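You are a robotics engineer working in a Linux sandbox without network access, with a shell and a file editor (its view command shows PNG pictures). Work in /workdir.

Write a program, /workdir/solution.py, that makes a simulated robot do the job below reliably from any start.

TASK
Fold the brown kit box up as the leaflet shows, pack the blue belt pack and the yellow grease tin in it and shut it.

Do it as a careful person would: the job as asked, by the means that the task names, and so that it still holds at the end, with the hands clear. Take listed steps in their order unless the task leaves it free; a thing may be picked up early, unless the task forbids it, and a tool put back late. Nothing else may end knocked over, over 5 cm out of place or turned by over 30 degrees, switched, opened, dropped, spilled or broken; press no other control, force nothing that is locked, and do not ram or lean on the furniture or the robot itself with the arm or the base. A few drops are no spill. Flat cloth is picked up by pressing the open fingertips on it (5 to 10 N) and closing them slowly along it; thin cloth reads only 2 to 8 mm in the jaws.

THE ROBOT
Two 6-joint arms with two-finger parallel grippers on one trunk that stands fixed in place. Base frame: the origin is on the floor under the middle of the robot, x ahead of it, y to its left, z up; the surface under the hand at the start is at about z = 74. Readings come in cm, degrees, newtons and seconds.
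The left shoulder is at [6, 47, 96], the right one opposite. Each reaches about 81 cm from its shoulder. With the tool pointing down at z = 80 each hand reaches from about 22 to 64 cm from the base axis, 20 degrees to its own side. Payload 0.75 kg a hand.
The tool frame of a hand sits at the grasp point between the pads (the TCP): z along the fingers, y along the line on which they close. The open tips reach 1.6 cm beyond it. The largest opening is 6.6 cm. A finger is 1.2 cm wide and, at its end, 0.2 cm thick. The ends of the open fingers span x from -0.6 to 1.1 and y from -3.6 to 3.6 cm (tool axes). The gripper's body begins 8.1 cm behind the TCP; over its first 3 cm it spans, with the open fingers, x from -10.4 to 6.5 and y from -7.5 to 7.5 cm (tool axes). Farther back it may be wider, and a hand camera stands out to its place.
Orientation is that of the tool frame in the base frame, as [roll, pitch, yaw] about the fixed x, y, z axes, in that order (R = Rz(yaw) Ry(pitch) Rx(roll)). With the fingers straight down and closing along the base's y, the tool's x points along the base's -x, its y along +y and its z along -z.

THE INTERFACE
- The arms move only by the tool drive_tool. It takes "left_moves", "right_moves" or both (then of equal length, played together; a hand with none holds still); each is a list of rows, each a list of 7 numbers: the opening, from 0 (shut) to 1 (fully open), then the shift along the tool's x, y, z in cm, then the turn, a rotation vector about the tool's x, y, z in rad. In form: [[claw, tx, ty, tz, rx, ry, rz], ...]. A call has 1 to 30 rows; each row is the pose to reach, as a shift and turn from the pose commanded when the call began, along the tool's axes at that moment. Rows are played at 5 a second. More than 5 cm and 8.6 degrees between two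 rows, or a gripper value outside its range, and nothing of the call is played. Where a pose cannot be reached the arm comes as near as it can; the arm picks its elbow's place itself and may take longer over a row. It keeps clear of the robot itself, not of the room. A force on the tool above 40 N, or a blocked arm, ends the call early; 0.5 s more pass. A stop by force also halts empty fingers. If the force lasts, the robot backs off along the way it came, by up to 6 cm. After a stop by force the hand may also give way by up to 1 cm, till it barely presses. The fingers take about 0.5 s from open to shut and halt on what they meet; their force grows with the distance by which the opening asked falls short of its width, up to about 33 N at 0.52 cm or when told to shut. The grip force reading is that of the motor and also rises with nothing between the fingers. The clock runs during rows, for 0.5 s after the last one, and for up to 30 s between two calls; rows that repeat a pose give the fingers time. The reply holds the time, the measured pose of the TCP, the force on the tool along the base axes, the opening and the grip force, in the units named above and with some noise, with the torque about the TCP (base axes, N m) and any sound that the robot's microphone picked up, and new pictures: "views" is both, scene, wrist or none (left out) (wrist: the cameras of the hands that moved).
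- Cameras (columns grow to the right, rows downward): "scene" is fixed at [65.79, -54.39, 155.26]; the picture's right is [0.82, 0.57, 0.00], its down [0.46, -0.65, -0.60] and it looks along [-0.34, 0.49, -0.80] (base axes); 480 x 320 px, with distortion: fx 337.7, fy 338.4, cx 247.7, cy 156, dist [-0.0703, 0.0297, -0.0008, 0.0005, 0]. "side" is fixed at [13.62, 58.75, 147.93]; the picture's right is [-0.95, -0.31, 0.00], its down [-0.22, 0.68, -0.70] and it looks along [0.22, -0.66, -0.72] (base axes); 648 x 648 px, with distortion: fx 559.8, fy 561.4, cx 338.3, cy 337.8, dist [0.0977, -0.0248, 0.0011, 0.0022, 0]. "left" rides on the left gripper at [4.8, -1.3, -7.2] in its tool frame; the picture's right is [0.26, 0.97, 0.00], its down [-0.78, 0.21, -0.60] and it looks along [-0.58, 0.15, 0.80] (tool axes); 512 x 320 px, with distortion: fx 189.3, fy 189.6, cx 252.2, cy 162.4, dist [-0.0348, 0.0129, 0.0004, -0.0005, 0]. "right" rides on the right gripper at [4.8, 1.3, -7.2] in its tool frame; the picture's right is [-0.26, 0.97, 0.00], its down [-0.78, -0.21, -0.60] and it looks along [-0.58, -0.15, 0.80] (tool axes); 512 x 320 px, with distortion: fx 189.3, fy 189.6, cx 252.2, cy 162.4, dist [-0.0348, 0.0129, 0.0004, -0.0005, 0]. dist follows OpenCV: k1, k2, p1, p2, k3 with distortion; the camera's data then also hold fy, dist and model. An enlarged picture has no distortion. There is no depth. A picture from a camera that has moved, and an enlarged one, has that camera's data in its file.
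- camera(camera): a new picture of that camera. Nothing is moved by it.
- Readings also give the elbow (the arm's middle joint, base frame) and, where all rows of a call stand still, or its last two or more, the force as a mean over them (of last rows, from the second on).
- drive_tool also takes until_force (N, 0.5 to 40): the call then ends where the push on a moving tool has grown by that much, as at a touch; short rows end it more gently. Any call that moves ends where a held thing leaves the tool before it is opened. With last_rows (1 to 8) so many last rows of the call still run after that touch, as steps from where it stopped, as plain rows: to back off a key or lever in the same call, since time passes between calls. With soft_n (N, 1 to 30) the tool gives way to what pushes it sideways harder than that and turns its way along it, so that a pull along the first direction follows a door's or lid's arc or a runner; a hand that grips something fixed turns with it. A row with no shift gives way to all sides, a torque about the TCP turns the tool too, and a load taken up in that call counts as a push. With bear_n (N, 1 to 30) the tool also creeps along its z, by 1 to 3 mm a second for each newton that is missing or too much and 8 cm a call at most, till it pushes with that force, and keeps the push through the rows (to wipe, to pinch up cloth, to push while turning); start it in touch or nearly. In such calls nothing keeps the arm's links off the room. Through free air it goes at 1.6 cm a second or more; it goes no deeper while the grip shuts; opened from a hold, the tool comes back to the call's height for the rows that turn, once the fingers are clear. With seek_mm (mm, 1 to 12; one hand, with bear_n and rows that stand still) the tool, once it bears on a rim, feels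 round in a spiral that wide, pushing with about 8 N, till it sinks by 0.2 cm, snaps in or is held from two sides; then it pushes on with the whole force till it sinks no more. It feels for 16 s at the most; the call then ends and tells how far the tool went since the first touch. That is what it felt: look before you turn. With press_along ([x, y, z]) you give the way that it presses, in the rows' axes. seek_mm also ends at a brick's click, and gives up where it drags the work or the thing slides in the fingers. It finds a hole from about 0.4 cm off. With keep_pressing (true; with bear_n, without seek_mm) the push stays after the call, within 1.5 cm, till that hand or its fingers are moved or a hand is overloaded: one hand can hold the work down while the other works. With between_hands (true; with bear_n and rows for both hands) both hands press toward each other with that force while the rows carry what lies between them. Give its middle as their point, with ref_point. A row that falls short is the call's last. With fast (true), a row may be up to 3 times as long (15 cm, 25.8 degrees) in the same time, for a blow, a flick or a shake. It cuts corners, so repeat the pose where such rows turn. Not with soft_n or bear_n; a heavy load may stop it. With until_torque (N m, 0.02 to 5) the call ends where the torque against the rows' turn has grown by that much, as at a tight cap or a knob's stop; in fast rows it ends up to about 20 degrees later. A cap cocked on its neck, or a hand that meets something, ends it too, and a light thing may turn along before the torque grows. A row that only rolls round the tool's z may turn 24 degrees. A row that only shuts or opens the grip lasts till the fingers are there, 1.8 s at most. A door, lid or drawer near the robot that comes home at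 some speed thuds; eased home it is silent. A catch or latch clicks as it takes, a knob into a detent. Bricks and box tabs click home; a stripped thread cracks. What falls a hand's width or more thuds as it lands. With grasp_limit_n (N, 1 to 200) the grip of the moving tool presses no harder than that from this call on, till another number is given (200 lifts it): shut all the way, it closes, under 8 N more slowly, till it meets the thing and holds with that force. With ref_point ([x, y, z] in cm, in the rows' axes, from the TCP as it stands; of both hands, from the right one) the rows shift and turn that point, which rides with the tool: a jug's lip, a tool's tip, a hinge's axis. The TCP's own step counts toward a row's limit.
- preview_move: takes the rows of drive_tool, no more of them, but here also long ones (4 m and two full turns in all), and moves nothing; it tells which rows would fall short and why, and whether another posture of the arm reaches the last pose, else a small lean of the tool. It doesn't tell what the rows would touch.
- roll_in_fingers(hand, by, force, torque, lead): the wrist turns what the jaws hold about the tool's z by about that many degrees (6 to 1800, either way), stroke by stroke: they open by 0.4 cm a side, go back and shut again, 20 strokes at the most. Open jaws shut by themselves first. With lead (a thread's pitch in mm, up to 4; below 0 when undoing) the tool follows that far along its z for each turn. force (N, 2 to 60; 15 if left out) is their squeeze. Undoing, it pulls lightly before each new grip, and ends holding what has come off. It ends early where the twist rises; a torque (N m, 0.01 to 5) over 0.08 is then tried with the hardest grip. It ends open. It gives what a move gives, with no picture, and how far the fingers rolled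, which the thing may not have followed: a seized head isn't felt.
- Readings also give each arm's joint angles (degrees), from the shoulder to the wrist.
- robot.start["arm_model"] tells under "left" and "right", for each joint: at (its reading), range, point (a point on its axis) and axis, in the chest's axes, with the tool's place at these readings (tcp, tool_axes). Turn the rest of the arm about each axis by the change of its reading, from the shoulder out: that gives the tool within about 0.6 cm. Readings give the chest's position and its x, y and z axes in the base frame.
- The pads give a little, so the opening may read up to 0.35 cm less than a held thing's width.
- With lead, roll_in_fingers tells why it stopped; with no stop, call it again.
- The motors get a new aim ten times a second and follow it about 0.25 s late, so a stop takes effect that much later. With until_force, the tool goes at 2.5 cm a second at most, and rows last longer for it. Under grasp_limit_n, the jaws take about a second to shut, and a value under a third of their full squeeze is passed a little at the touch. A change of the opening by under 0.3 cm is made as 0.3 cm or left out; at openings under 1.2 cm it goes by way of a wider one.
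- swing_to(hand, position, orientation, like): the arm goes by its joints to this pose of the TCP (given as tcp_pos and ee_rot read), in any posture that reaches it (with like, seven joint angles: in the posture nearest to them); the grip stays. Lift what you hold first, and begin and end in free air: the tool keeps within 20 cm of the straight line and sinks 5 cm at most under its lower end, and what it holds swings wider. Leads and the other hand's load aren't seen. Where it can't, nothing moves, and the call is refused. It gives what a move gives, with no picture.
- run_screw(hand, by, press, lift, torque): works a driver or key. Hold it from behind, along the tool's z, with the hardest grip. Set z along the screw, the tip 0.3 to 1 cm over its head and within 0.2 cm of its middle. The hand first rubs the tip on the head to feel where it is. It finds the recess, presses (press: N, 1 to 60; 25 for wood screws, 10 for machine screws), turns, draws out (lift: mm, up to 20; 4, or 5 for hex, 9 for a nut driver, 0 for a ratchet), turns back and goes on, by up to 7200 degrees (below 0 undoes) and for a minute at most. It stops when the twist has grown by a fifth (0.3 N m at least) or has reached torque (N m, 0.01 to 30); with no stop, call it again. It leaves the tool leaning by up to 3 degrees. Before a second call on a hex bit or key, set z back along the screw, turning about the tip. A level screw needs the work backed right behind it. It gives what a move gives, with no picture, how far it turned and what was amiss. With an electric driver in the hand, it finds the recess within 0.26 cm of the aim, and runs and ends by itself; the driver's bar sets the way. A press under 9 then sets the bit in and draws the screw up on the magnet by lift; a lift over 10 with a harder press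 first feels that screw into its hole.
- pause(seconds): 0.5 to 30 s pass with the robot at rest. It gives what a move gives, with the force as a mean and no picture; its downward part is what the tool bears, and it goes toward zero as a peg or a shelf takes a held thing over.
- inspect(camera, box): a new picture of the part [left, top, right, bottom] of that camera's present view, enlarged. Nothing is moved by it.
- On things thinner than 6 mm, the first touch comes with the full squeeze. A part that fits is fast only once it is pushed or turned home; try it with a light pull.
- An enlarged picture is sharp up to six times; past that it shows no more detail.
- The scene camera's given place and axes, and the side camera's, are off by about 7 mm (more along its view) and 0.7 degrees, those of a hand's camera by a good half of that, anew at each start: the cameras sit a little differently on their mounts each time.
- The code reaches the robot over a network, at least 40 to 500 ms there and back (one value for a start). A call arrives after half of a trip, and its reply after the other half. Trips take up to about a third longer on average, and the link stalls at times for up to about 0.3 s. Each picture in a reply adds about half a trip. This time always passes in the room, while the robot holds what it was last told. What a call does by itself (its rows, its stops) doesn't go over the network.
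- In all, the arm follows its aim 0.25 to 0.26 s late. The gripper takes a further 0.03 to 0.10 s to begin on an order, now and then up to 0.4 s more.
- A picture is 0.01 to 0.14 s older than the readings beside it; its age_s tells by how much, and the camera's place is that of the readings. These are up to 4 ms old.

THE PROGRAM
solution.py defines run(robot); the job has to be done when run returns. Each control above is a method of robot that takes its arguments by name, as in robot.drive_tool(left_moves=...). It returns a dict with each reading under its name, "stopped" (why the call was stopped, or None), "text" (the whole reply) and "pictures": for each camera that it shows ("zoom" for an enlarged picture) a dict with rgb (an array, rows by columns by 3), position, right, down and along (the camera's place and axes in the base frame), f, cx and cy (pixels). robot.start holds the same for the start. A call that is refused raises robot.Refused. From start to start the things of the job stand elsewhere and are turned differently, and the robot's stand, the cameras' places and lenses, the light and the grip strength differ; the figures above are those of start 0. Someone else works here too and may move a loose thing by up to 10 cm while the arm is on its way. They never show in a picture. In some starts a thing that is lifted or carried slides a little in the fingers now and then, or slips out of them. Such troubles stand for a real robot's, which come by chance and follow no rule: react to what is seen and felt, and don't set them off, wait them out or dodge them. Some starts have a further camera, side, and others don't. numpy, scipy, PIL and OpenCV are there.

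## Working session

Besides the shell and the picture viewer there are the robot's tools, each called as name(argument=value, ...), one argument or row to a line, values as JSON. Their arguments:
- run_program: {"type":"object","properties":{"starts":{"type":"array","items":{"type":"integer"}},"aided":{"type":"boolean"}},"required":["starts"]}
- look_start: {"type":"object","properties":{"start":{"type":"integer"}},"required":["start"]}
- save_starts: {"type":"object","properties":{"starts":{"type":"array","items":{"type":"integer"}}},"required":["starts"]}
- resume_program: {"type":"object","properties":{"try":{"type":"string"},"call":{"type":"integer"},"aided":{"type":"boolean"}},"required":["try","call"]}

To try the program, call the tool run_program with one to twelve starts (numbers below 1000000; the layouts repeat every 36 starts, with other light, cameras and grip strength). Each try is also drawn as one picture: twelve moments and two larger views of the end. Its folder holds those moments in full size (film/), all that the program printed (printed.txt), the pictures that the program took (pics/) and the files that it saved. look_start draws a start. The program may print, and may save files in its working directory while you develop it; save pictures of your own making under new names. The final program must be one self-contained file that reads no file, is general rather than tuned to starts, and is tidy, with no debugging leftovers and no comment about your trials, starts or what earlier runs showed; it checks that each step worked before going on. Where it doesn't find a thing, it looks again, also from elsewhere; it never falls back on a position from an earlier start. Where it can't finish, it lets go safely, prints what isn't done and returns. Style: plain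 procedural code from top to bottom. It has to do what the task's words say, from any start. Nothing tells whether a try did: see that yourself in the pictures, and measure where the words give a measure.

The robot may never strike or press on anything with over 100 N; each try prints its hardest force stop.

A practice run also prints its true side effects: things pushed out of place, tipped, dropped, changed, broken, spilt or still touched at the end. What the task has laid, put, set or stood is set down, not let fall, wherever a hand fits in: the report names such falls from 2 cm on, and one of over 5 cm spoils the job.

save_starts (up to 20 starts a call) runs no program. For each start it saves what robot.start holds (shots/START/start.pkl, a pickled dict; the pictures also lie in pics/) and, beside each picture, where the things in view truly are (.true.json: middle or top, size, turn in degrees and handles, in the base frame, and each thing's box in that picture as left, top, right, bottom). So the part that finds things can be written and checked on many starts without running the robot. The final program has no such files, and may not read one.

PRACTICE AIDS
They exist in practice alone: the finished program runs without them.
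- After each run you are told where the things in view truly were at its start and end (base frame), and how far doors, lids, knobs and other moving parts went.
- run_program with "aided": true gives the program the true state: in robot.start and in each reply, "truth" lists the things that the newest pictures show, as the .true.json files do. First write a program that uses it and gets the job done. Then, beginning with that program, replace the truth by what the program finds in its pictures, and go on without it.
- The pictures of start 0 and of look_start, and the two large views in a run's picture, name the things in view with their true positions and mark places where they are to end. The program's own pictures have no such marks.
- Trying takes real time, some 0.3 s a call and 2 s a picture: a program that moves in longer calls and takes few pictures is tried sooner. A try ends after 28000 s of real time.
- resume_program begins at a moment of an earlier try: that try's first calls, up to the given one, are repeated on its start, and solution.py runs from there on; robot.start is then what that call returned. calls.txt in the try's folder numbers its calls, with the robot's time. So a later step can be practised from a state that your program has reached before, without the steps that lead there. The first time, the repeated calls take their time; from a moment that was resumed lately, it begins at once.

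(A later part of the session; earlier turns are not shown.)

```bash
cd /workdir && cat src/k_lid.py
```

```text
# ---------------------------------------------------------------- shutting the lid

LIFTED = 13  # from this angle of the back wall on, the fingers fit under the lid
SPRUNG = {"back": 50, "lid": 50}  # how a lid stands that has sprung open again
SWING = ((14, 0), (22, 2), (30, 5), (42, 7), (54, 8), (66, 9), (78, 10),
         (90, 11))  # the back wall's and the lid's creases on the way over
TUCK = ((62, 124), (66, 126), (70, 126), (74, 124), (78, 118))  # the lid's and the flap's creases on the way in
PUSHED_AT = 2.3  # how far from its fold the flap is pushed


def hoist_stops(skew, side, follows):
    """Pinch the flap and lift the flat lid by it till the back wall's crease gives; then let it down again.
    The less the hand's lean follows the lid, the more the flap is bent back."""
    def at(angle, width, rise=0, pull=0, checked=False):
        lean = 15 - follows * angle
        tip = vec(0, 7.65, CARD / 2) + 19.6 * spoke(BACK, angle) + (1.9 + rise) * spoke(BACK, 90 - lean)
        return stop(tip, along_edge(BACK, skew, side, lean), width / OPENING, 0, pull * spoke(BACK, angle),
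                    {"back": angle, "flap": 90 - lean - angle} if checked else None)

    return ([at(0, 5.5, 3.8), at(0, 5.5, checked=True), at(0, 0)]
            + [at(a, 0, 0, 2, a == 75) for a in np.linspace(12, 75, 7)]
            + [at(a, 0) for a in (62, 49, 36, 23)] + [at(20, 3), at(20, 3, 4.5)])


def under_lid(R, back, lid):
    """Shut fingers behind the lid, some way down from the flap's fold. While the lid is flatter than
    the fingers lean, it is their side that carries the fold."""
    A, t = placements({**now.angles, "back": back, "lid": lid})["lid"]
    if back + lid < 63:
        tip = A @ vec(0, 27.36, 0) + t + 0.3 * BACK + 4.2 * turn(vec(np.radians(21), 0, 0)) @ R[:, 2]
    else:
        tip = A @ vec(0, 23.16, -0.25) + t
    bends = {"back": back, "lid": lid} if lid in (8, 10) else None
    return stop(tip, R, 0, 0, lid / 11 * spoke(BACK, back + lid + 90), bends)


def over_hinge(skew, side, lid, force=2.5):
    """Open fingers astride the lid's crease. One stands behind the back wall, since a push on the flap would
    slide the box away; the hand rocks round it, so that the other one lowers the lid."""
    R, corner = along_edge(BACK, skew, side, 93.5 - 0.9 * lid), 0.62 * abs(np.sin(np.radians(skew)))
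    tip = vec(0, 7.95, 4.3) + corner * spoke(BACK, lid) - side * OPENING * R[:, 1]
    return stop(tip, R, 1, -side, -force * spoke(BACK, lid), {"back": 90, "lid": lid} if lid in (50, 78) else None)


def lid_stops(state, skew, side, follows):
    """Once the lid stays up a little, the fingers get under it, swing it over and press it down. If it has sprung
    open again, its wings would catch on the ears, so then it is the back wall that they push."""
    R = along_edge(BACK, skew, side, 48)
    if state["lid"] < 42:
        swing = [under_lid(R, *angles) for angles in SWING if sum(angles) > state["back"] + state["lid"] - 40]
        swing += [stop((0, 7, 9.6), R, 1, -side, -2 * BACK)]
    else:
        swing = [stop((0, 12, 3.4), R, 0), stop((0, 8, 4.9), R, 0, 0, -3 * BACK)]
    return ((hoist_stops(skew, side, follows) if state["back"] < LIFTED else [])
            + [stop(swing[0].tip + 7 * BACK, R, 0, bends={"back": max(20, state["back"])})] + swing
            + [over_hinge(skew, side, lid) for lid in (50, *dict(TUCK))] + [over_hinge(skew, side, 90, 4)])


def on_flap(R, lid, flap, depth, off=0, bends=None):
    """Shut fingers that push on the flap's outer face, or stay off it by so much."""
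    A, t = placements({**now.angles, "back": 90, "lid": lid, "flap": flap})["flap"]
    tip = A @ vec(0, 27.25 + depth, 0) + t - (tip_drop(A.T @ R) + off) * A[:, 2]
    return stop(tip, R, 0, 0, A[:, 2] * max(flap - 70, 0) / 12, bends)


def guide_stops(skew, side, lean):
    """The other hand holds the box by its front wall, with the fingertips across it so that they stay out of its
    seams. Then it goes round the flap's edge, and pushes on the flap's face so that it passes behind that wall."""
    R = along_edge(-BACK, skew, side, lean) @ rot_z(np.pi / 2)
    return ([stop((0, -6.9, 5.6 + tip_drop(R)), R, 0, 0, (0, 4, -15), {})]
            + [stop((0, y, z), R, 0) for y, z in ((-7.1, 6.5), (-7.8, 7.2), (-11.5, 7.6))]
            + [stop((0, -12, 15), R, 0, bends={}), on_flap(R, *TUCK[0], PUSHED_AT, bends={})])


def lid_job(name, state):
    ways = [(abs(skew) / 40 + 2 - 3 * follows, lid_stops(state, skew, side, follows))
            for skew, side, follows in product(SKEWS[:5], (1, -1), (0.66, 0.5, 0.35))]
    holds = [(abs(skew) / 60 + (lean < 45) * 0.1, guide_stops(skew, side, lean))
             for skew, side, lean in product(SKEWS[:7], (1, -1), (38, 46))]
    job = make_job(name, ways, holds, state)
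    job.helps[0][0].costs = dict.fromkeys(HANDS, vec(*(cost for cost, _ in holds)))  # these fingers are meant to touch
    return job


def hoist_lid(hand, stops):
    """Lift the flat lid by its flap, if the pads feel that, and see how the lid stands afterwards."""
    approach(hand, stops[0], 0.1)
    follow(hand, stops[:3], rest=3)
    if jaws(hand) > 0.08:
        follow(hand, stops[3:], 1.0, rest=0)
        now.angles["back"] = 20
    else:
        follow(hand, stops[1::-1], rest=0)
    look_at_box("back")


def tuck_flap(hand, lowering, steering):
    """Push the flap in and lower the lid, both hands in step. Each new try pushes at another place.
    The box is held till the lid is so low that its spring can't shoot the box away."""
    guide, R, depth = OTHER[hand], steering[0].R, PUSHED_AT + (0.6, 0, -0.5)[len(now.failed) % 3]
    lid, most = TUCK[0]
    follow(hand, lowering[:2], 0.5)
    now.arm[guide].hold = None
    arc = [on_flap(R, lid, flap, depth, 1.5 * (flap < 25)) for flap in np.linspace(20, most, 8)]
    follow(guide, steering[1:5] + arc, 0.7, rest=0)
    for low, (lid, flap) in zip(lowering[2:], TUCK[1:]):
        push = on_flap(R, lid, flap, min(depth, PUSHED_AT) if lid > 70 else depth)
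        play({hand: line(hand, [in_world(low)], 0.15), guide: line(guide, [in_world(push)], 0.4)})
        push_home(hand, low, 10, 0.25)
    follow(guide, [stop(push.tip + (0, -7.5, 0.3), R, 0)], 0.5)


def shut_lid(plan):
    """Swing the lid over, steer its flap in and press it down, and see whether it stays shut."""
    hand, guide, stops, last = plan.hand, OTHER[plan.hand], plan.stops, plan.stops[-1]
    if now.angles["back"] < LIFTED:
        for name in WINGS:
            look_at_box(name)
        if still_open(WINGS):
            return
        hoist_lid(hand, stops[:16])
        stops = stops[16:]
    if now.angles["back"] < LIFTED or not now.arm[guide].hold:
        return
    approach(hand, stops[0], 0.5)
    follow(hand, stops[:-7], 1.0, rest=0)
    now.angles.update(SPRUNG)
    tuck_flap(hand, stops[-7:-1], plan.helps[0])
    follow(hand, [last], 0.2, rest=2)
    push_home(hand, last, 10, 0.1)
    down, flap, place = tip_at(hand, last.side)[2] < last.tip[2] + 0.6, now.angles["flap"], now.box
    follow(hand, [stop(last.tip + (0, y, z), last.R, 1, last.side) for y, z in ((0.8, 0.8), (2, 6), (12, 12))], 0.7)
    retire(guide)
    retire(hand)
    look_at_box("lid")
    if now.angles["back"] > 82 and now.angles["lid"] <= 84:  # look again, from where a small gap would show
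        now.angles["lid"] = 90
        look_at_box("lid")
    now.shut = down and now.angles["lid"] > 84 and now.angles["back"] > 82 and length((now.box - place) * SPAN) < 6
    now.angles["flap"] = 90 if now.shut else min(flap, now.angles["flap"])
```

```bash
cd /workdir && cat src/f_look.py && cat dev/lid1.py
```

```text
# ---------------------------------------------------------------- choosing where to look from

def attitudes(tilts, spins):
    """The tool's axes for fingers that lean from straight down by some angles, every way round."""
    return np.array([turn(np.radians(tilt) * rot_z(heading)[0]) @ DOWN @ rot_z(spin) for tilt in tilts
                     for heading in np.linspace(0, 2 * np.pi, 1 + tilt // 3, endpoint=False)
                     for spin in np.linspace(0, 2 * np.pi, spins, endpoint=False)])


VIEWING = attitudes((0, 14, 28), 10)


def vantages(hand, eyes):
    """For each of some places, the postures in free air that put a hand's camera there."""
    card = raised(card_points())
    for eye in eyes:
        q = inverse(hand, eye - VIEWING @ now.arm[hand].camera.at, VIEWING)
        q = q[np.isfinite(joint_cost(q))]
        q = q[free_gap(hand, q, 1, card) > 3] if len(q) else q
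        if len(q):
            yield eye, q


def shown(hand, eye, q, points):
    """Which points a hand's camera would show from each of some postures."""
    other = now.arm[OTHER[hand]]
    pixels = project(now.arm[hand].camera.cam, (points - eye) @ camera_pose(hand, q)[1])
    clear = cv2.erode(past_fingers(hand, OPENING), np.ones((15, 15)))
    return sample(clear, pixels, 0) * in_sight(eye, points, balls(OTHER[hand], other.q, other.grip))


def telling_spots(eye, name, angle):
    """The spots on the table that would look different from an eye if a crease had another angle."""
    differing = silhouette(eye, now.angles, 0.7) != silhouette(eye, {**now.angles, name: angle}, 0.7)
    return np.argwhere(differing.T[..., None]) * 0.7 - (REACH, REACH, 0)


def box_views(hand, name=None):
    """Postures for a look at the box, and how well each would tell its pose and the angle of one crease."""
    R, t = box_axes()
    qs, merits = [np.zeros((0, 6))], [np.zeros(0)]
    for eye, q in vantages(hand, grid(range(-12, 13, 6), range(-14, 29, 7), (25, 33)) @ R.T + t):
        _, _, points, out = outline(in_box(eye), now.angles)
        seen = shown(hand, eye, q, points @ R.T + t)
        pulls = np.c_[out, (points[:, 0] * out[:, 1] - points[:, 1] * out[:, 0]) / 12]
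        pulls *= (np.where(points[:, 2] < 1, 25, 12) / length(points - in_box(eye)))[:, None]
        merit = np.log(np.linalg.eigvalsh(np.einsum("vp,pi,pj->vij", seen, pulls, pulls))[:, 0] + 0.1)
        if name:
            angle = now.angles[name]
            areas = [shown(hand, eye, q, telling_spots(in_box(eye), name, other) @ R.T + t).sum(1) / 2
                     for other in ((angle - 15, 0) if angle > 15 else (angle + 20, angle + 60))]
            merit += 1.5 * np.log(0.5 + np.min(areas, 0).clip(0, 15))
        qs.append(q)
        merits.append(merit - 0.5 * joint_cost(q))
    return np.vstack(qs), np.concatenate(merits)


def thing_views(hand, thing):
    """Postures for a look at a loose thing, the better the closer, and the less the arm has to change."""
    centre = vec(*thing.pose[:2], TABLE + 1)
    ring = centre + grid((-1, 0, 1), (-1, 0, 1), (0,)) * (thing.size / 2 + 1) @ rot_z(thing.pose[2]).T
    qs, merits = [np.zeros((0, 6))], [np.zeros(0)]
    for eye, q in vantages(hand, centre + grid(range(-12, 13, 4), range(-12, 13, 4), (17, 22, 28))):
        awkward = length(eye - centre) / 5 + 0.5 * joint_cost(q) + length(q - now.arm[hand].q)
        qs.append(q)
        merits.append(2 * shown(hand, eye, q, ring).sum(1) - awkward)
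    return np.vstack(qs), np.concatenate(merits)


def picture_from(hand, q):
    """A picture from a posture, or from as near to it as the arm gets."""
    try:
        travel(hand, q, 1, rest=3)
    except Trouble as trouble:
        print("Looking from here, since", trouble)
        loosen(hand)
    return shoot(hand)


def pictures_from(views, count):
    """Take pictures from the best of some postures of either hand, each time from somewhere else."""
    views = {hand: (q, merits - 0.25 * length(q - now.arm[hand].q)) for hand, (q, merits) in views.items() if len(q)}
    for _ in range(count if views else 0):
        hand = max(views, key=lambda h: views[h][1].max())
        q, merits = views[hand]
        card = raised(card_points())
        best = np.argsort(-merits)[:60]
        best = best[free_gap(hand, q[best], 1, card) > 2]
        if len(best):
            yield picture_from(hand, q[best[0]])
        merits -= 3 * np.exp(-length(q - q[best[0]]) / 0.5) if len(best) else 1


# ---------------------------------------------------------------- keeping track of the work

def free_hands():
    return [hand for hand in HANDS if not now.arm[hand].hold]


def read_box(shot, name, margin):
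    """Update the box's pose and creases from a picture, if it bears them out. A named crease may be far
    from what is expected, and has to be told by some margin."""
    before, better_by = (now.box, now.angles), margin
    for far in (3, 12):
        now.box, expected = search(shot, now.box, far, [{**now.angles, **shape} for shape in rough_shapes(name)])
        for _ in range(2 if name else 1):
            if name:
                shape, better_by = guess_shape(shot, name, expected)
                now.angles = {**now.angles, **shape}
            loose = [crease for crease, angle in now.angles.items() if angle != 0 and crease not in now.locked]
            fit = fit_outline(shot, now.box, (1, 1, 0.15, 0.25, 0.25, 3), loose)
            now.box = pose_of(fit)
        if fit.share > 0.7 and fit.count > 35 and better_by >= margin:
            now.angles = {crease: min(angle, 100) for crease, angle in fit.angles.items()}
            for thing in now.things:
                seen = spot_thing(shot, thing.name)
                if seen and length(seen.pose[:2] - thing.pose[:2]) > 2:
                    thing.pose = seen.pose
            return True
        now.box, now.angles = before
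    return False


def look_at_box(name=None):
    """See where the box is and how it is folded: from more places if need be, and at last all over the table."""
    for count, margin, lost in ((2, 5, False), (3, 4, False), (4, -np.inf, False), (3, -np.inf, True)):
        if lost:
            find_blank(list(look_round(0)))
        views = {hand: box_views(hand, name) for hand in free_hands()}
        if any(read_box(shot, name, margin) for shot in pictures_from(views, count)):
            return
        for hand in HANDS:
            retire(hand)
    raise Trouble("the box can't be made out")


def look_at_thing(thing, hand):
    """See where a loose thing is: with one hand from close by, or else in a new look round."""
    def find(shots):
        for shot in shots:
            seen = spot_thing(shot, thing.name)
            if seen:
                thing.pose = seen.pose
                return True
        return False

    for _ in range(2):
        expected = thing.pose
        close = pictures_from({hand: thing_views(hand, thing)}, 3)
        if not (find(close) or find(look_round(0)) or find(look_round(1))):
            raise Trouble("the %s can't be found" % thing.name)
        if length(thing.pose[:2] - expected[:2]) < 3:
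            return


# ---------------------------------------------------------------- the first look round

def look_round(attempt):
    """Pictures of the whole table from high over it."""
    for hand in HANDS:
        let_go(hand)
        travel(hand, rest_joints(hand, z=107), 1)
    for hand in HANDS[::-1]:
        s, aside = SIGN[hand], (0, 7, -7)[attempt]
        for x, y, tilt, heading, spin in ((26, 28, 0, 0, 0), (35, 27, 18, 0, -25), (30, 14, 32, 0, 0),
                                          (34, 6, 15, 40, 10), (28, 10, 0, 0, 40)):
            R = turn(np.radians(tilt) * rot_z(np.radians(s * heading - 90))[:, 0]) @ DOWN @ rot_z(np.radians(s * spin))
            yield picture_from(hand, inverse(hand, vec(x + abs(aside) / 2, -s * (y + aside), 109), R))
        travel(hand, rest_joints(hand, z=107), 1)


def fit_blank(shots, pose, far):
    fits = [fit_outline(shot, search(shot, pose, far, [now.angles])[0] if far else pose, (2, 2, 1.5, 3, 3, 3))
            for shot in shots]
    return [fit for fit in fits if fit.share > 0.75 and fit.count > 45]


def find_blank(shots):
    """Find the blank anywhere in reach, and which of its ends is the lid."""
    middle, turns = vec(38, 5, 0), np.radians(np.arange(0, 360, 5))
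    scores = sum(maximum_filter(score, (3, 5, 5), mode=("wrap", "nearest", "nearest")) + 0.2 * score
                 for score in (matches(shot, middle, turns, 26, now.angles) for shot in shots))
    first = best_match(scores, middle, turns)
    second = best_match(scores * (np.cos(middle[2] + turns - first[2]) < -0.9)[:, None, None], middle, turns)
    now.box, fits = max(((pose, fit_blank(shots, pose, 6)) for pose in (first, second)),
                        key=lambda found: sum(fit.count for fit in found[1]))
    return fits


def calibrate(fits):
    """Find the joints' offsets, the cameras' true places and the blank's pose that agree with all pictures."""
    seen = []
    for fit in fits:
        eye, axes = viewpoint(fit.shot)
        lever = np.eye(6)
        lever[:3, 3:] = np.radians(np.cross((eye - fit.origin) @ fit.axes, np.eye(3)).T)
        spread = np.linalg.inv(fit.information) + lever @ np.diag(np.repeat((0.05, 0.15), 3) ** 2) @ lever.T
        seen.append((fit.shot, (fit.origin - eye) @ axes, axes.T @ fit.axes, np.linalg.inv(np.linalg.cholesky(spread))))
    doubt = np.tile(np.r_[np.radians(np.full(6, 2)), 0.25, 0.25, 0.7, np.radians(np.full(3, 0.4))], 2)

    def misses(x):
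        R, t = box_axes(now.box + x[24:])
        errors = dict(zip(HANDS, (x[:24] * doubt).reshape(2, 12)))
        rows = [x[:24]]
        for shot, origin, blank, weight in seen:
            eye, axes = camera_pose(shot.hand, shot.q + errors[shot.hand][:6], errors[shot.hand][6:])
            rows.append(weight @ np.r_[(eye + axes @ origin - t) @ R, np.degrees(rotvec_of(R.T @ axes @ blank))])
        return np.concatenate(rows)

    x = least_squares(misses, least_squares(misses, np.zeros(27)).x, loss="soft_l1", f_scale=2).x
    now.box = now.box + x[24:]
    for hand, error in zip(HANDS, (x[:24] * doubt).reshape(2, 12)):
        arm = now.arm[hand]
        arm.q = arm.q + error[:6] - arm.offset
        arm.offset, arm.camera.error = error[:6], error[6:]


def close_pictures(hand, taken):
    """Pictures of the blank from postures that differ as much as can be."""
    q, merits = box_views(hand)
    q = q[merits > merits.max() - 1.3] if len(q) else q
    chosen = [shot.q for shot in taken if shot.hand == hand] + [now.arm[hand].q]
    for _ in range(6 if len(q) else 0):
        chosen.append(q[cdist(q * (2, 2, 2, 1, 1.5, 0.7), np.array(chosen) * (2, 2, 2, 1, 1.5, 0.7)).min(1).argmax()])
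    left, shots = chosen[-6:], []
    while left:
        shots.append(picture_from(hand, left.pop(np.argmin(length(np.array(left) - now.arm[hand].q)))))
    retire(hand)
    return shots


def survey():
    """Find the blank, the leaflet, the table's edge and the two things, and calibrate the arms on the blank."""
    for attempt in range(3):
        shots = list(look_round(attempt))
        fits = find_blank(shots)
        if {fit.shot.hand for fit in fits} != set(HANDS):
            continue
        calibrate(fits)
        now.leaflet = find_leaflet(shots, 2.5)
        for hand in HANDS:
            shots += close_pictures(hand, shots)
        calibrate(fit_blank(shots, now.box, 3))
        fits = fit_blank(shots, now.box, 0)
        if len(fits) < 12 or max(length(fit.origin - box_axes()[1]) for fit in fits) > 1.5:
            continue
        calibrate(fits)
        now.leaflet = None
        sightings = [[seen for seen in (spot_thing(shot, name) for shot in shots) if seen] for name in SIZES]
        if all(sightings):
            now.things = [min(seen, key=lambda thing: thing.slant) for seen in sightings]
            now.leaflet = find_leaflet(shots, 0.6)
            now.table = find_table(shots)
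            return
    raise Trouble("the blank and the things to pack can't be made out")


exec(open('dev/vis.py').read())
import glob,re
T=lambda f:float(re.findall(r'([\d.]+)\.pkl',f)[0])
ims=[]
for run in sys.argv[1:]:
    S,TR=load(run); st=pickle.load(open(max(glob.glob(f'runs/{run}/ck_*.pkl'),key=T),'rb'))
    for i,x in enumerate(S):
        if x[5]['lid']!=50: continue
        vars(now).update({k:v for k,v in st.items() if k!='arm'})
        for h in HANDS: note_camera(h,[s for s in S if s[0]==h][0][1]) if 0 else None
        for h in HANDS: now.arm[h].camera=st['arm'][h].camera; now.arm[h].camera.cam=x[1] if h==x[0] else now.arm[h].camera.cam
        shot=redo(x,True); box,ang=now.box.copy(),dict(now.angles); o=[]
        for lid in (93,86,79,72):
            now.angles={**ang,'back':88,'lid':lid,'flap':88}; now.box=search(shot,box,3,[now.angles])[0]
            fit=fit_outline(shot,now.box,(1,1,0.15,0.25,0.25,3)); o.append('%d: %.2f/%d'%(lid,fit.share,fit.count))
            if lid==93: f93=fit
        now.box,now.angles=box,ang; ok=read_box(shot,'lid',5)
        print(run,i,x[0],in_box(viewpoint(shot)[0]).round(),*o,'| read',ok,round(now.angles['back']),round(now.angles['lid']))
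        ims.append(draw(shot,f93))
sheet(ims[:9],3,420)
```

View /workdir/runs/119_start164/pics/468_right.png

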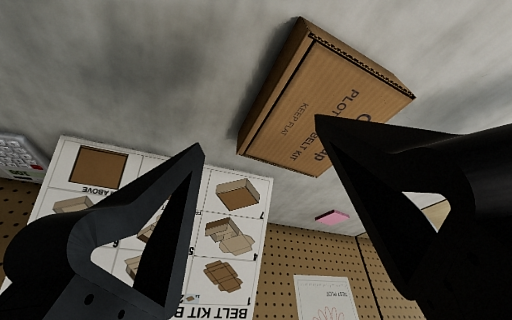

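```bash
cd /workdir && cat src/e_see.py && cat dev/vis.py && timeout 300 python3 dev/lid1.py 119_start164 119_start165
```

```text
# ---------------------------------------------------------------- pictures

def project(cam, points):
    """Pixels of points that are given in the camera's axes."""
    z = np.maximum(points[..., 2], 0.01)
    x, y = points[..., 0] / z, points[..., 1] / z
    k1, k2, p1, p2, k3 = cam["dist"]
    r2 = np.minimum(x * x + y * y, 3)
    k = 1 + r2 * (k1 + r2 * (k2 + r2 * k3))
    return np.stack([cam["f"] * (x * k + 2 * p1 * x * y + p2 * (r2 + 2 * x * x)) + cam["cx"],
                     cam["fy"] * (y * k + p1 * (r2 + 2 * y * y) + 2 * p2 * x * y) + cam["cy"]], -1)


def sample(image, pixels, order=1):
    return map_coordinates(image, [pixels[..., 1], pixels[..., 0]], order=order)


def given_pose(cam):
    return vec(*cam["position"]), np.column_stack([cam["right"], cam["down"], cam["along"]])


def note_camera(hand, cam):
    """Keep a hand camera's lens and its given place on the tool."""
    p, R = forward(hand, read_joints(hand))
    eye, axes = given_pose(cam)
    now.arm[hand].camera = SimpleNamespace(cam=cam, at=(eye - p) @ R, axes=R.T @ axes, error=np.zeros(6))


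def camera_pose(hand, q, error=None):
    camera = now.arm[hand].camera
    error = camera.error if error is None else error
    p, R = forward(hand, q)
    return p + R @ (camera.at + camera.axes @ error[:3]), R @ (camera.axes @ turn(error[3:]))


def past_fingers(hand, width):
    """Which pixels of a hand's camera look past its own fingers."""
    camera = now.arm[hand].camera
    clear = np.zeros(camera.cam["rgb"].shape[:2], np.uint8)
    clear[2:-2, 2:-2] = 1
    finger = np.vstack([grid((-0.9, 1.4), (-0.3, 0.6), (1.9,)), grid((-2.6, 2.6), (-0.3, 3.5), (-4.5,))])
    for side in (1, -1):
        pixels = project(camera.cam, ((finger + (0, width / 2, 0)) * (1, side, 1) - camera.at) @ camera.axes)
        cv2.fillConvexPoly(clear, cv2.convexHull(pixels.astype(np.int32)), 0)
    return clear


def develop(hand, cam):
    """A hand camera's picture in white balance, with how the arms stood when it was taken."""
    rgb = cv2.GaussianBlur(cam["rgb"].astype(np.float32), (0, 0), 0.7) + 8
    tint = np.log(rgb / rgb[..., 1:2])
    grey = (rgb[..., 1] > 55) & (np.abs(tint[..., 0] - tint[..., 2]) < 0.3)
    if grey.any():
        rgb /= np.exp(np.median(tint[grey], axis=0))
    camera, other = now.arm[hand].camera, now.arm[OTHER[hand]]
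    eye, axes = given_pose(cam)
    R = axes @ camera.axes.T
    return SimpleNamespace(hand=hand, cam=cam, q=inverse(hand, eye - R @ camera.at, R), rgb=rgb,
                           warmth=np.log(rgb[..., 0] / rgb[..., 2]), brown=rgb[..., 0] - rgb[..., 2],
                           clear=past_fingers(hand, jaws(hand)) * (rgb.max(-1) > 34),
                           beside=balls(OTHER[hand], other.q, other.grip))


def shoot(hand):
    return develop(hand, now.robot.camera(camera=hand)["pictures"][hand])


def viewpoint(shot):
    return camera_pose(shot.hand, shot.q + now.arm[shot.hand].offset)


def pixels_of(shot, points):
    eye, axes = viewpoint(shot)
    return project(shot.cam, (points - eye) @ axes)


def in_sight(eye, points, beside):
    """Which points are hidden neither by the other arm, nor by the robot's plate, nor by the leaflet."""
    rays = points - eye
    along = np.maximum(unit(rays) @ (beside - eye).T, 0)
    free = (length(beside - eye) ** 2 - along ** 2 > (RADII + 1) ** 2).all(-1)
    free &= (eye[0] + rays[..., 0] * (PLATE[1] - eye[2]) / rays[..., 2] > PLATE[0]) | (points[..., 2] > PLATE[1])
    return free & np.all([leaflet_gap(eye + k * rays) > 0 for k in (0.7, 0.85, 1)], 0)


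def cardness(shot, pixels):
    """From -1 where a picture is grey to 1 where it has the colour of card; 0 where it doesn't tell."""
    return sample(np.clip((shot.warmth - 0.22) / 0.12, -1, 1) * shot.clear, pixels)


# ---------------------------------------------------------------- seeing the box

REACH = 45  # outlines are drawn this far from the box's middle


def make_rim():
    """Points along the panels' edges: their panel, and their place on both faces, twice a little apart."""
    names, points = [], []
    for name, panel in PANELS.items():
        for a, b in zip(panel.outline, np.roll(panel.outline, -1, 0)):
            for t in np.arange(0.35, length(b - a) - 0.25, 0.5):
                p, ahead = a + unit(b - a) * t, a + unit(b - a) * (t + 0.05)
                if not (p[1] < -18.8 and 3.1 < abs(p[0]) < 7.1):  # the tabs stand out here
                    names.append(list(PANELS).index(name))
                    points.append([(*spot, z) for z in (0, CARD) for spot in (p, ahead)])
    return np.array(names), np.array(points)


RIM_PANEL, RIM = make_rim()


def folded(panels, points, angles):
    turns, shifts = (np.array(column)[panels] for column in zip(*placements(angles).values()))
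    return points @ np.swapaxes(turns, 1, 2) + shifts[:, None]


def shadow(eye, points):
    """The places on the table that lie behind points, seen from an eye; all in the box frame."""
    return eye[:2] + (points[..., :2] - eye[:2]) * eye[2] / np.maximum(eye[2] - points[..., 2:], 3)


def silhouette(eye, angles, cell):
    """A map of the table in the box frame, with 1 where the card hides it from an eye."""
    mask = np.zeros((int(2 * REACH / cell) + 1,) * 2, np.uint8)
    for name, (A, b) in placements(angles).items():
        corners = np.array([(*spot, z) for spot in PANELS[name].outline for z in (0, CARD)]) @ A.T + b
        cv2.fillConvexPoly(mask, cv2.convexHull((16 * (shadow(eye, corners) + REACH) / cell).astype(np.int32)), 1, 8, 4)
    return mask


def outline(eye, angles):
    """The rim points that an eye sees against the table: panel, place when flat, place now, and the way out."""
    placed = folded(RIM_PANEL, RIM, angles)
    spots, mask = shadow(eye, placed), silhouette(eye, angles, 0.1)
    across = unit((spots[:, 1] - spots[:, 0]) @ vec(0, 1, -1, 0).reshape(2, 2) + 1e-9)
    found = []
    for out in (across, -across):
        face = 2 * (np.sum((spots[:, 2] - spots[:, 0]) * out, -1) > 0)
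        each = np.arange(len(face))
        covered = [sample(mask, (spots[each, face] + d * out + REACH) / 0.1, 0) for d in (-0.7, -0.2, 0.2, 0.6, 1.1)]
        keep = (np.transpose(covered) == (1, 1, 0, 0, 0)).all(-1)
        found.append([column[keep] for column in (RIM_PANEL, RIM[each, face], placed[each, face], out)])
    return [np.concatenate(column) for column in zip(*found)]


def ground(shot, pose, cell, reach=REACH):
    """What a picture says of card on the table round a pose, as a map."""
    R, t = box_axes(pose)
    steps = np.arange(int(2 * reach / cell) + 1) * cell - reach
    points = grid(steps, steps, (0,))[:, (1, 0, 2)] @ R.T + t
    told = cardness(shot, pixels_of(shot, points)) * in_sight(viewpoint(shot)[0], points, shot.beside)
    return told.reshape(len(steps), -1).astype(np.float32)


def matches(shot, pose, turns, far, angles):
    """How well the card's silhouette fits a picture for some turns, and shifts in cm up to far, from a pose."""
    told = ground(shot, (*pose[:2], 0), 1, REACH + far)
    scores = []
    for yaw in pose[2] + turns:
        R, t = box_axes((*pose[:2], yaw))
        mask = silhouette((viewpoint(shot)[0] - t) @ R, angles, 0.25).astype(np.float32)
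        mask = cv2.warpAffine(mask, cv2.getRotationMatrix2D((4 * REACH,) * 2, -np.degrees(yaw), 1), mask.shape)
        mask = cv2.blur(2 * mask - cv2.dilate(mask, np.ones((21, 21))), (4, 4))[::4, ::4]
        scores.append(cv2.matchTemplate(told, np.ascontiguousarray(mask), cv2.TM_CCORR))
    return np.array(scores)


def best_match(scores, pose, turns):
    k, row, column = np.unravel_index(scores.argmax(), scores.shape)
    far = scores.shape[1] // 2
    return pose + (column - far, row - far, turns[k])


def search(shot, pose, far, outcomes):
    """The pose near a given one, and the one of some sets of creases, with which the card fits a picture best."""
    turns = np.radians(np.arange(-4, 5) * far / 3)
    scores, angles = max(((matches(shot, pose, turns, far, angles), angles) for angles in outcomes),
                         key=lambda found: found[0].max())
    return best_match(scores, pose, turns), angles


def lid_shapes(*grids):
    return [dict(zip(("back", "lid", "flap"), shape)) for ranges in grids for shape in grid(*ranges)]


def rough_shapes(name):
    """The lid may end in ways that have little in common: shut, stuck in the box, sprung up or fallen back."""
    if name != "lid":
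        return [{}]
    return lid_shapes(((90,), (90, 70), (90,)), ((50,), (35, 50), (10, 60)), ((0, 20), (20, 45), (60,)))


def shapes(name):
    """The angles that a crease may have, together with those of the creases that bend along with it."""
    if name in ("front", "top"):
        return [rolled(*angles) for angles in grid(range(0, 91, 6), range(0, 181, 10))]
    if name == "back":
        return [{"back": back, "lid": lid} for back, lid in grid(range(0, 61, 6), range(0, 61, 6))]
    if name == "lid":
        return lid_shapes(((90,), range(54, 91, 6), (60, 90)), (range(0, 67, 6), range(6, 67, 6), (0, 30, 60)))
    if name in SIDES:  # creasing a side levers its ears back
        return [{name: angle, **ears_of(name, ears)} for angle, ears in grid(range(0, 101, 4), range(0, -51, -10))]
    return [{name: angle} for angle in np.arange(-52.0 if name in EARS else 0.0, 112, 4)]


def guess_shape(shot, name, expected):
    """The shape in which the silhouette fits a picture best (in doubt, the one that is expected),
    and by how many square cm it fits better than with the first crease at quite another angle."""
    told, eye, options = ground(shot, now.box, 0.3), in_box(viewpoint(shot)[0]), shapes(name)
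    angles, expected = np.array([list(shape.values()) for shape in options]), [expected[key] for key in options[0]]
    scores = 0.3 ** 2 * vec(*(np.sum(told * silhouette(eye, {**now.angles, **shape}, 0.3)) for shape in options))
    best = np.argmax(scores - np.abs(angles - expected) @ (0.04, 0.1, 0.1)[:len(expected)])
    rivals = (np.abs(angles[:, 0] - angles[best, 0]) > 25) & (angles[:, 0] <= max(expected[0], 50))
    return options[best], scores[best] - scores[rivals].max(initial=-np.inf)


def find_edges(shot, pixels, normals, reach):
    """The nearest fall from brown to grey across each of some places in a picture, and whether there is one."""
    steps = np.arange(-reach - 1, reach + 1.01, 0.5)
    lines = pixels[:, None] + normals[:, None] * steps[:, None]
    profile = sample(shot.brown, lines)
    fall = profile[:, :-4] - profile[:, 4:]
    inside, outside = (cardness(shot, lines[:, 2:-2] + d * normals[:, None]) for d in (-2.5, 3))
    best = np.clip((fall * (inside > 0) * (outside < 0)).argmax(1), 1, fall.shape[1] - 2)
    before, peak, after = (fall[np.arange(len(best)), best + k] for k in (-1, 0, 1))
    fine = np.clip((before - after) / (2 * (before - 2 * peak + after) - 1e-6), -1, 1)
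    edges = pixels + normals * (steps[best + 2] + fine / 2)[:, None]
    return edges, (peak > 5) & (cardness(shot, edges - 2.5 * normals) > 0) & (cardness(shot, edges + 3 * normals) < 0)


def fit_outline(shot, pose, doubt, loose=()):
    """Lay the card's outline on the edges in a picture, by a small motion of it and by bending loose creases."""
    R, t = box_axes(pose)
    eye, axes = viewpoint(shot)
    doubt = np.r_[doubt, np.full(len(loose), 4.0)]

    def bent(x):
        return {**now.angles, **{name: now.angles[name] + change for name, change in zip(loose, x[6:])}}

    def pixels(x, points):
        return project(shot.cam, ((points @ turn(np.radians(x[3:6])).T + x[:3]) @ R.T + t - eye) @ axes)

    def misses(x):
        at = pixels(x, folded(panels[good], flat[good, None], bent(x))[:, 0])
        return np.r_[np.sum((at - edges[good]) * normals[good], -1), x / doubt]

    x = np.zeros(len(doubt))
    for reach in (12, 7, 4, 2.5):
        local_eye = ((eye - t) @ R - x[:3]) @ turn(np.radians(x[3:6]))
        panels, flat, points, out = outline(local_eye, bent(x))
        behind = shadow(local_eye, points)
        at, ahead, outside = (pixels(x, np.c_[behind + d, np.zeros(len(out))])
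                              for d in (0, out[:, ::-1] * (-0.05, 0.05), 0.1 * out))
        normals = unit((ahead - at)[:, ::-1] * (1, -1) + 1e-9)
        normals *= np.sign(np.sum(normals * (outside - at), -1))[:, None]
        shown = sample(shot.clear, at + 4 * normals, 0) * sample(shot.clear, at - 3 * normals, 0) > 0
        shown &= in_sight(eye, points @ R.T + t, shot.beside)
        edges, good = find_edges(shot, at, normals, reach)
        good &= shown
        fit = least_squares(misses, x, loss="cauchy", f_scale=max(0.5, reach / 4), x_scale=doubt, xtol=1e-3, ftol=1e-4)
        x = fit.x
    close = np.abs(fit.fun[:-len(x)]) < 1.2
    return SimpleNamespace(shot=shot, axes=R @ turn(np.radians(x[3:6])), origin=t + R @ x[:3], angles=bent(x),
                           information=fit.jac.T @ fit.jac, count=close.sum(), share=close.sum() / (shown.sum() + 5))


def pose_of(fit):
    """Where on the table a fitted outline lies."""
    yaw = np.arctan2(-fit.axes[0, 1], fit.axes[1, 1])
    return vec(*fit.origin[:2], now.box[2] + (yaw - now.box[2] + np.pi) % (2 * np.pi) - np.pi)


# ---------------------------------------------------------------- seeing the leaflet and the loose things

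SIZES = {"belt pack": vec(10, 4.8, 2), "grease tin": vec(4.7, 4.7, 2)}


def find_leaflet(shots, doubt):
    """Find the leaflet by its print: three rows of three brown drawings with white between them."""
    def slope(yaw):
        return rot_z(yaw) @ turn((np.radians(63), 0, 0))

    drawings = (grid((-13.3, 0, 13.3), (4.7, 13.9, 22.8), (0,))[:, None] + grid((-1.3, 1.3), (-1, 1), (0,)))
    white = np.vstack([grid((-19.7, -6.7, 6.7, 19.7), np.linspace(1.5, 26, 7), (0,)),
                       grid((-16, -11, -3, 3, 11, 16), (9.3, 18.4), (0,))])
    spots = np.vstack([drawings.reshape(-1, 3), white])
    signs = np.where(np.arange(len(spots)) < 36, 1, -1)

    def scores(poses):
        points = (poses * (1, 1, 0) + UP * TABLE)[:, None] + spots @ np.swapaxes(slope(poses[:, 2]), 1, 2)
        told = np.array([cardness(shot, pixels_of(shot, points)) for shot in shots])
        return (told.sum(0) / (np.abs(told).sum(0) + 0.5)) @ signs / len(spots)

    poses = grid(np.arange(36, 80, 2.0), np.arange(-30, 54, 2.0), np.radians(np.arange(-126, -20, 7)))
    for size in (1, 0.4, 0):
        merit = scores(poses)
        best = poses[np.argsort(-merit)[:8]]
        poses = (best[:, None] + size * grid(*[np.linspace(-1.4, 1.4, 5)] * 2, np.radians(np.linspace(-4, 4, 5))))
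        poses = poses.reshape(-1, 3)
    x, y, yaw = best.mean(0)
    return SimpleNamespace(foot=vec(x, y, TABLE), axes=slope(yaw), doubt=doubt)


def spot_thing(shot, name):
    """The pose of the belt pack or the grease tin where a picture shows all of it, else None."""
    red, green, blue = np.moveaxis(shot.rgb, -1, 0)
    tinted = (blue > 1.45 * red) & (blue > 1.2 * green) if name == "belt pack" else (green > 2.2 * blue) & (red > green)
    mask = cv2.morphologyEx((tinted * shot.clear).astype(np.uint8), cv2.MORPH_CLOSE, np.ones((3, 3)))
    (eye, axes), cam, size = viewpoint(shot), shot.cam, SIZES[name]
    lens = vec(cam["f"], 0, cam["cx"], 0, cam["fy"], cam["cy"], 0, 0, 1).reshape(3, 3)
    fingers = 1 - past_fingers(shot.hand, OPENING)
    for contour in sorted(cv2.findContours(mask, cv2.RETR_EXTERNAL, cv2.CHAIN_APPROX_NONE)[0], key=len)[:-6:-1]:
        hull = cv2.convexHull(contour)[:, 0]
        slopes = cv2.undistortPoints(hull[:, None].astype(float), lens, vec(*cam["dist"]))[:, 0]
        rays = np.c_[slopes, np.ones(len(hull))] @ axes.T
        if len(contour) < 30 or rays[:, 2].max() > -0.3 or sample(cv2.dilate(fingers, np.ones((5, 5))), hull, 0).any():
            continue
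        points = eye + rays * (TABLE + size[2] / 2 - eye[2]) / rays[:, 2:]
        centre, sides, angle = cv2.minAreaRect(points[:, :2].astype(np.float32))
        excess = np.sort(sides)[::-1] - size[:2]
        if excess.min() > -0.9 and excess.max() < 2.2 and in_sight(eye, points, shot.beside).all():
            pose = vec(*centre, np.radians(angle + 90 * (sides[0] < sides[1])))
            return SimpleNamespace(name=name, size=size, pose=pose, slant=length(eye[:2] - centre) / (eye[2] - TABLE))
    return None


def find_steps(shots, heading, inward, across):
    """Straight steps in brightness that all pictures put in the same place of the table's plane, among some
    distances along a heading: how strong the strongest is, and the distances of the strong ones."""
    points = (grid(inward, across, (TABLE,)) @ rot_z(heading).T).reshape(len(inward), -1, 3)
    total, count = 0, 0
    for shot in shots:
        pixels = pixels_of(shot, points)
        grey = (cardness(shot, pixels) < -0.5) & in_sight(viewpoint(shot)[0], points - (2.5, 0, 0), shot.beside)
        light = np.log(sample(shot.rgb[..., 1], pixels) + 1)
        both = grey[:-4] & grey[4:]
        total, count = total + both * np.clip(light[4:] - light[:-4], -0.2, 0.2), count + both
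    strength = np.abs(total / (count + 1)).sum(1) / ((count > 0).sum(1) + 8)
    return strength.max(), inward[2:-2][strength >= 0.65 * strength.max()]


def find_table(shots):
    """The table's near edge, which may lie behind the robot's shadow, and its right one."""
    def edges(heading):
        ahead, left = (lying @ rot_z(heading))[:, :2].T
        near = find_steps(shots, heading, ahead.min() + np.arange(-24, 7, 0.3), left.mean() + np.arange(-45, 25, 2))
        right = find_steps(shots, heading + np.pi / 2, left.min() + np.arange(-36, -3, 0.3),
                           np.arange(-25, 7) - ahead.mean())
        return near[0] + right[0], heading, near[1].min() + 0.5, right[1].max()

    R, t = box_axes()
    lying = np.vstack([card_points() @ R.T + t] + [vec(*thing.pose[:2], TABLE) for thing in now.things])
    facing = np.arctan2(*now.leaflet.axes[1::-1, 1])
    _, heading, *corner = max(map(edges, facing + np.radians(np.arange(-18, 19, 1.5))))
    return SimpleNamespace(inward=rot_z(heading)[:, :2], corner=vec(*corner))


import pickle,glob,sys,time
for f in sorted(glob.glob('src/[a-y]_*.py')): exec(open(f).read())
np.set_printoptions(precision=2,suppress=True,linewidth=200)
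def fake(s):
    now.reading=pickle.load(open(f'shots/{s}/start.pkl','rb'))
    now.arm={h:SimpleNamespace(offset=np.zeros(6),hold=None,grip=1,q=read_joints(h),push=np.zeros(3)) for h in HANDS}
    now.angles={n:0.0 for n in PANELS}; now.things=[]; now.packed=[]; now.leaflet=None; now.box=vec(40,0,0)
    for h in HANDS: note_camera(h,now.reading['pictures'][h])
def draw(shot,fit=None,pose=None,angles=None):
    im=np.clip(shot.rgb-8,0,255).astype(np.uint8); im[shot.clear==0]=im[shot.clear==0]//2+np.uint8([0,0,70])
    im=cv2.resize(im,None,fx=2,fy=2)
    R,t=(fit.axes,fit.origin) if fit else box_axes(pose)
    eye=viewpoint(shot)[0]
    _,_,P,_=outline((eye-t)@R,fit.angles if fit else angles or now.angles)
    for u in pixels_of(shot,P@R.T+t):
        if np.abs(u).max()<2000: cv2.circle(im,(int(2*u[0]+1),int(2*u[1]+1)),1,(255,0,0),-1)
    return im
def sheet(ims,cols=3,w=512,name='v/a.png'):
    ims=[cv2.resize(i,(w,w*i.shape[0]//i.shape[1]),interpolation=cv2.INTER_AREA) for i in ims]
    ims+=[0*ims[0]]*(-len(ims)%cols)
    cv2.imwrite(name,np.vstack([np.hstack(ims[i:i+cols]) for i in range(0,len(ims),cols)])[...,::-1])
def load(run):
    import os
    S,TR=pickle.load(open(glob.glob(f'runs/{run}/data.pkl')[0],'rb')); s=int(run.split('start')[1])
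    fake(s%36)
    return S,TR
def redo(x,cal=False):
    hand,cam,qs,grips,box,angles,cals=x
    for h in HANDS:
        now.arm[h].q=qs[h]; now.arm[h].grip=grips[h]
        if cal: now.arm[h].offset,now.arm[h].camera.error=cals[h]
    if cal: now.box=box.copy(); now.angles=dict(angles)
    return develop(hand,cam)
119_start164 61 right [-12. -14.  26.] 93: 0.94/127 86: 0.92/144 79: 0.80/141 72: 0.74/106 | read True 24 42
119_start164 69 right [-13. -14.  26.] 93: 0.96/208 86: 0.94/224 79: 0.84/233 72: 0.80/183 | read True 87 91
119_start165 65 right [-12. -15.  26.] 93: 0.93/142 86: 0.88/157 79: 0.78/159 72: 0.73/116 | read True 87 91
```

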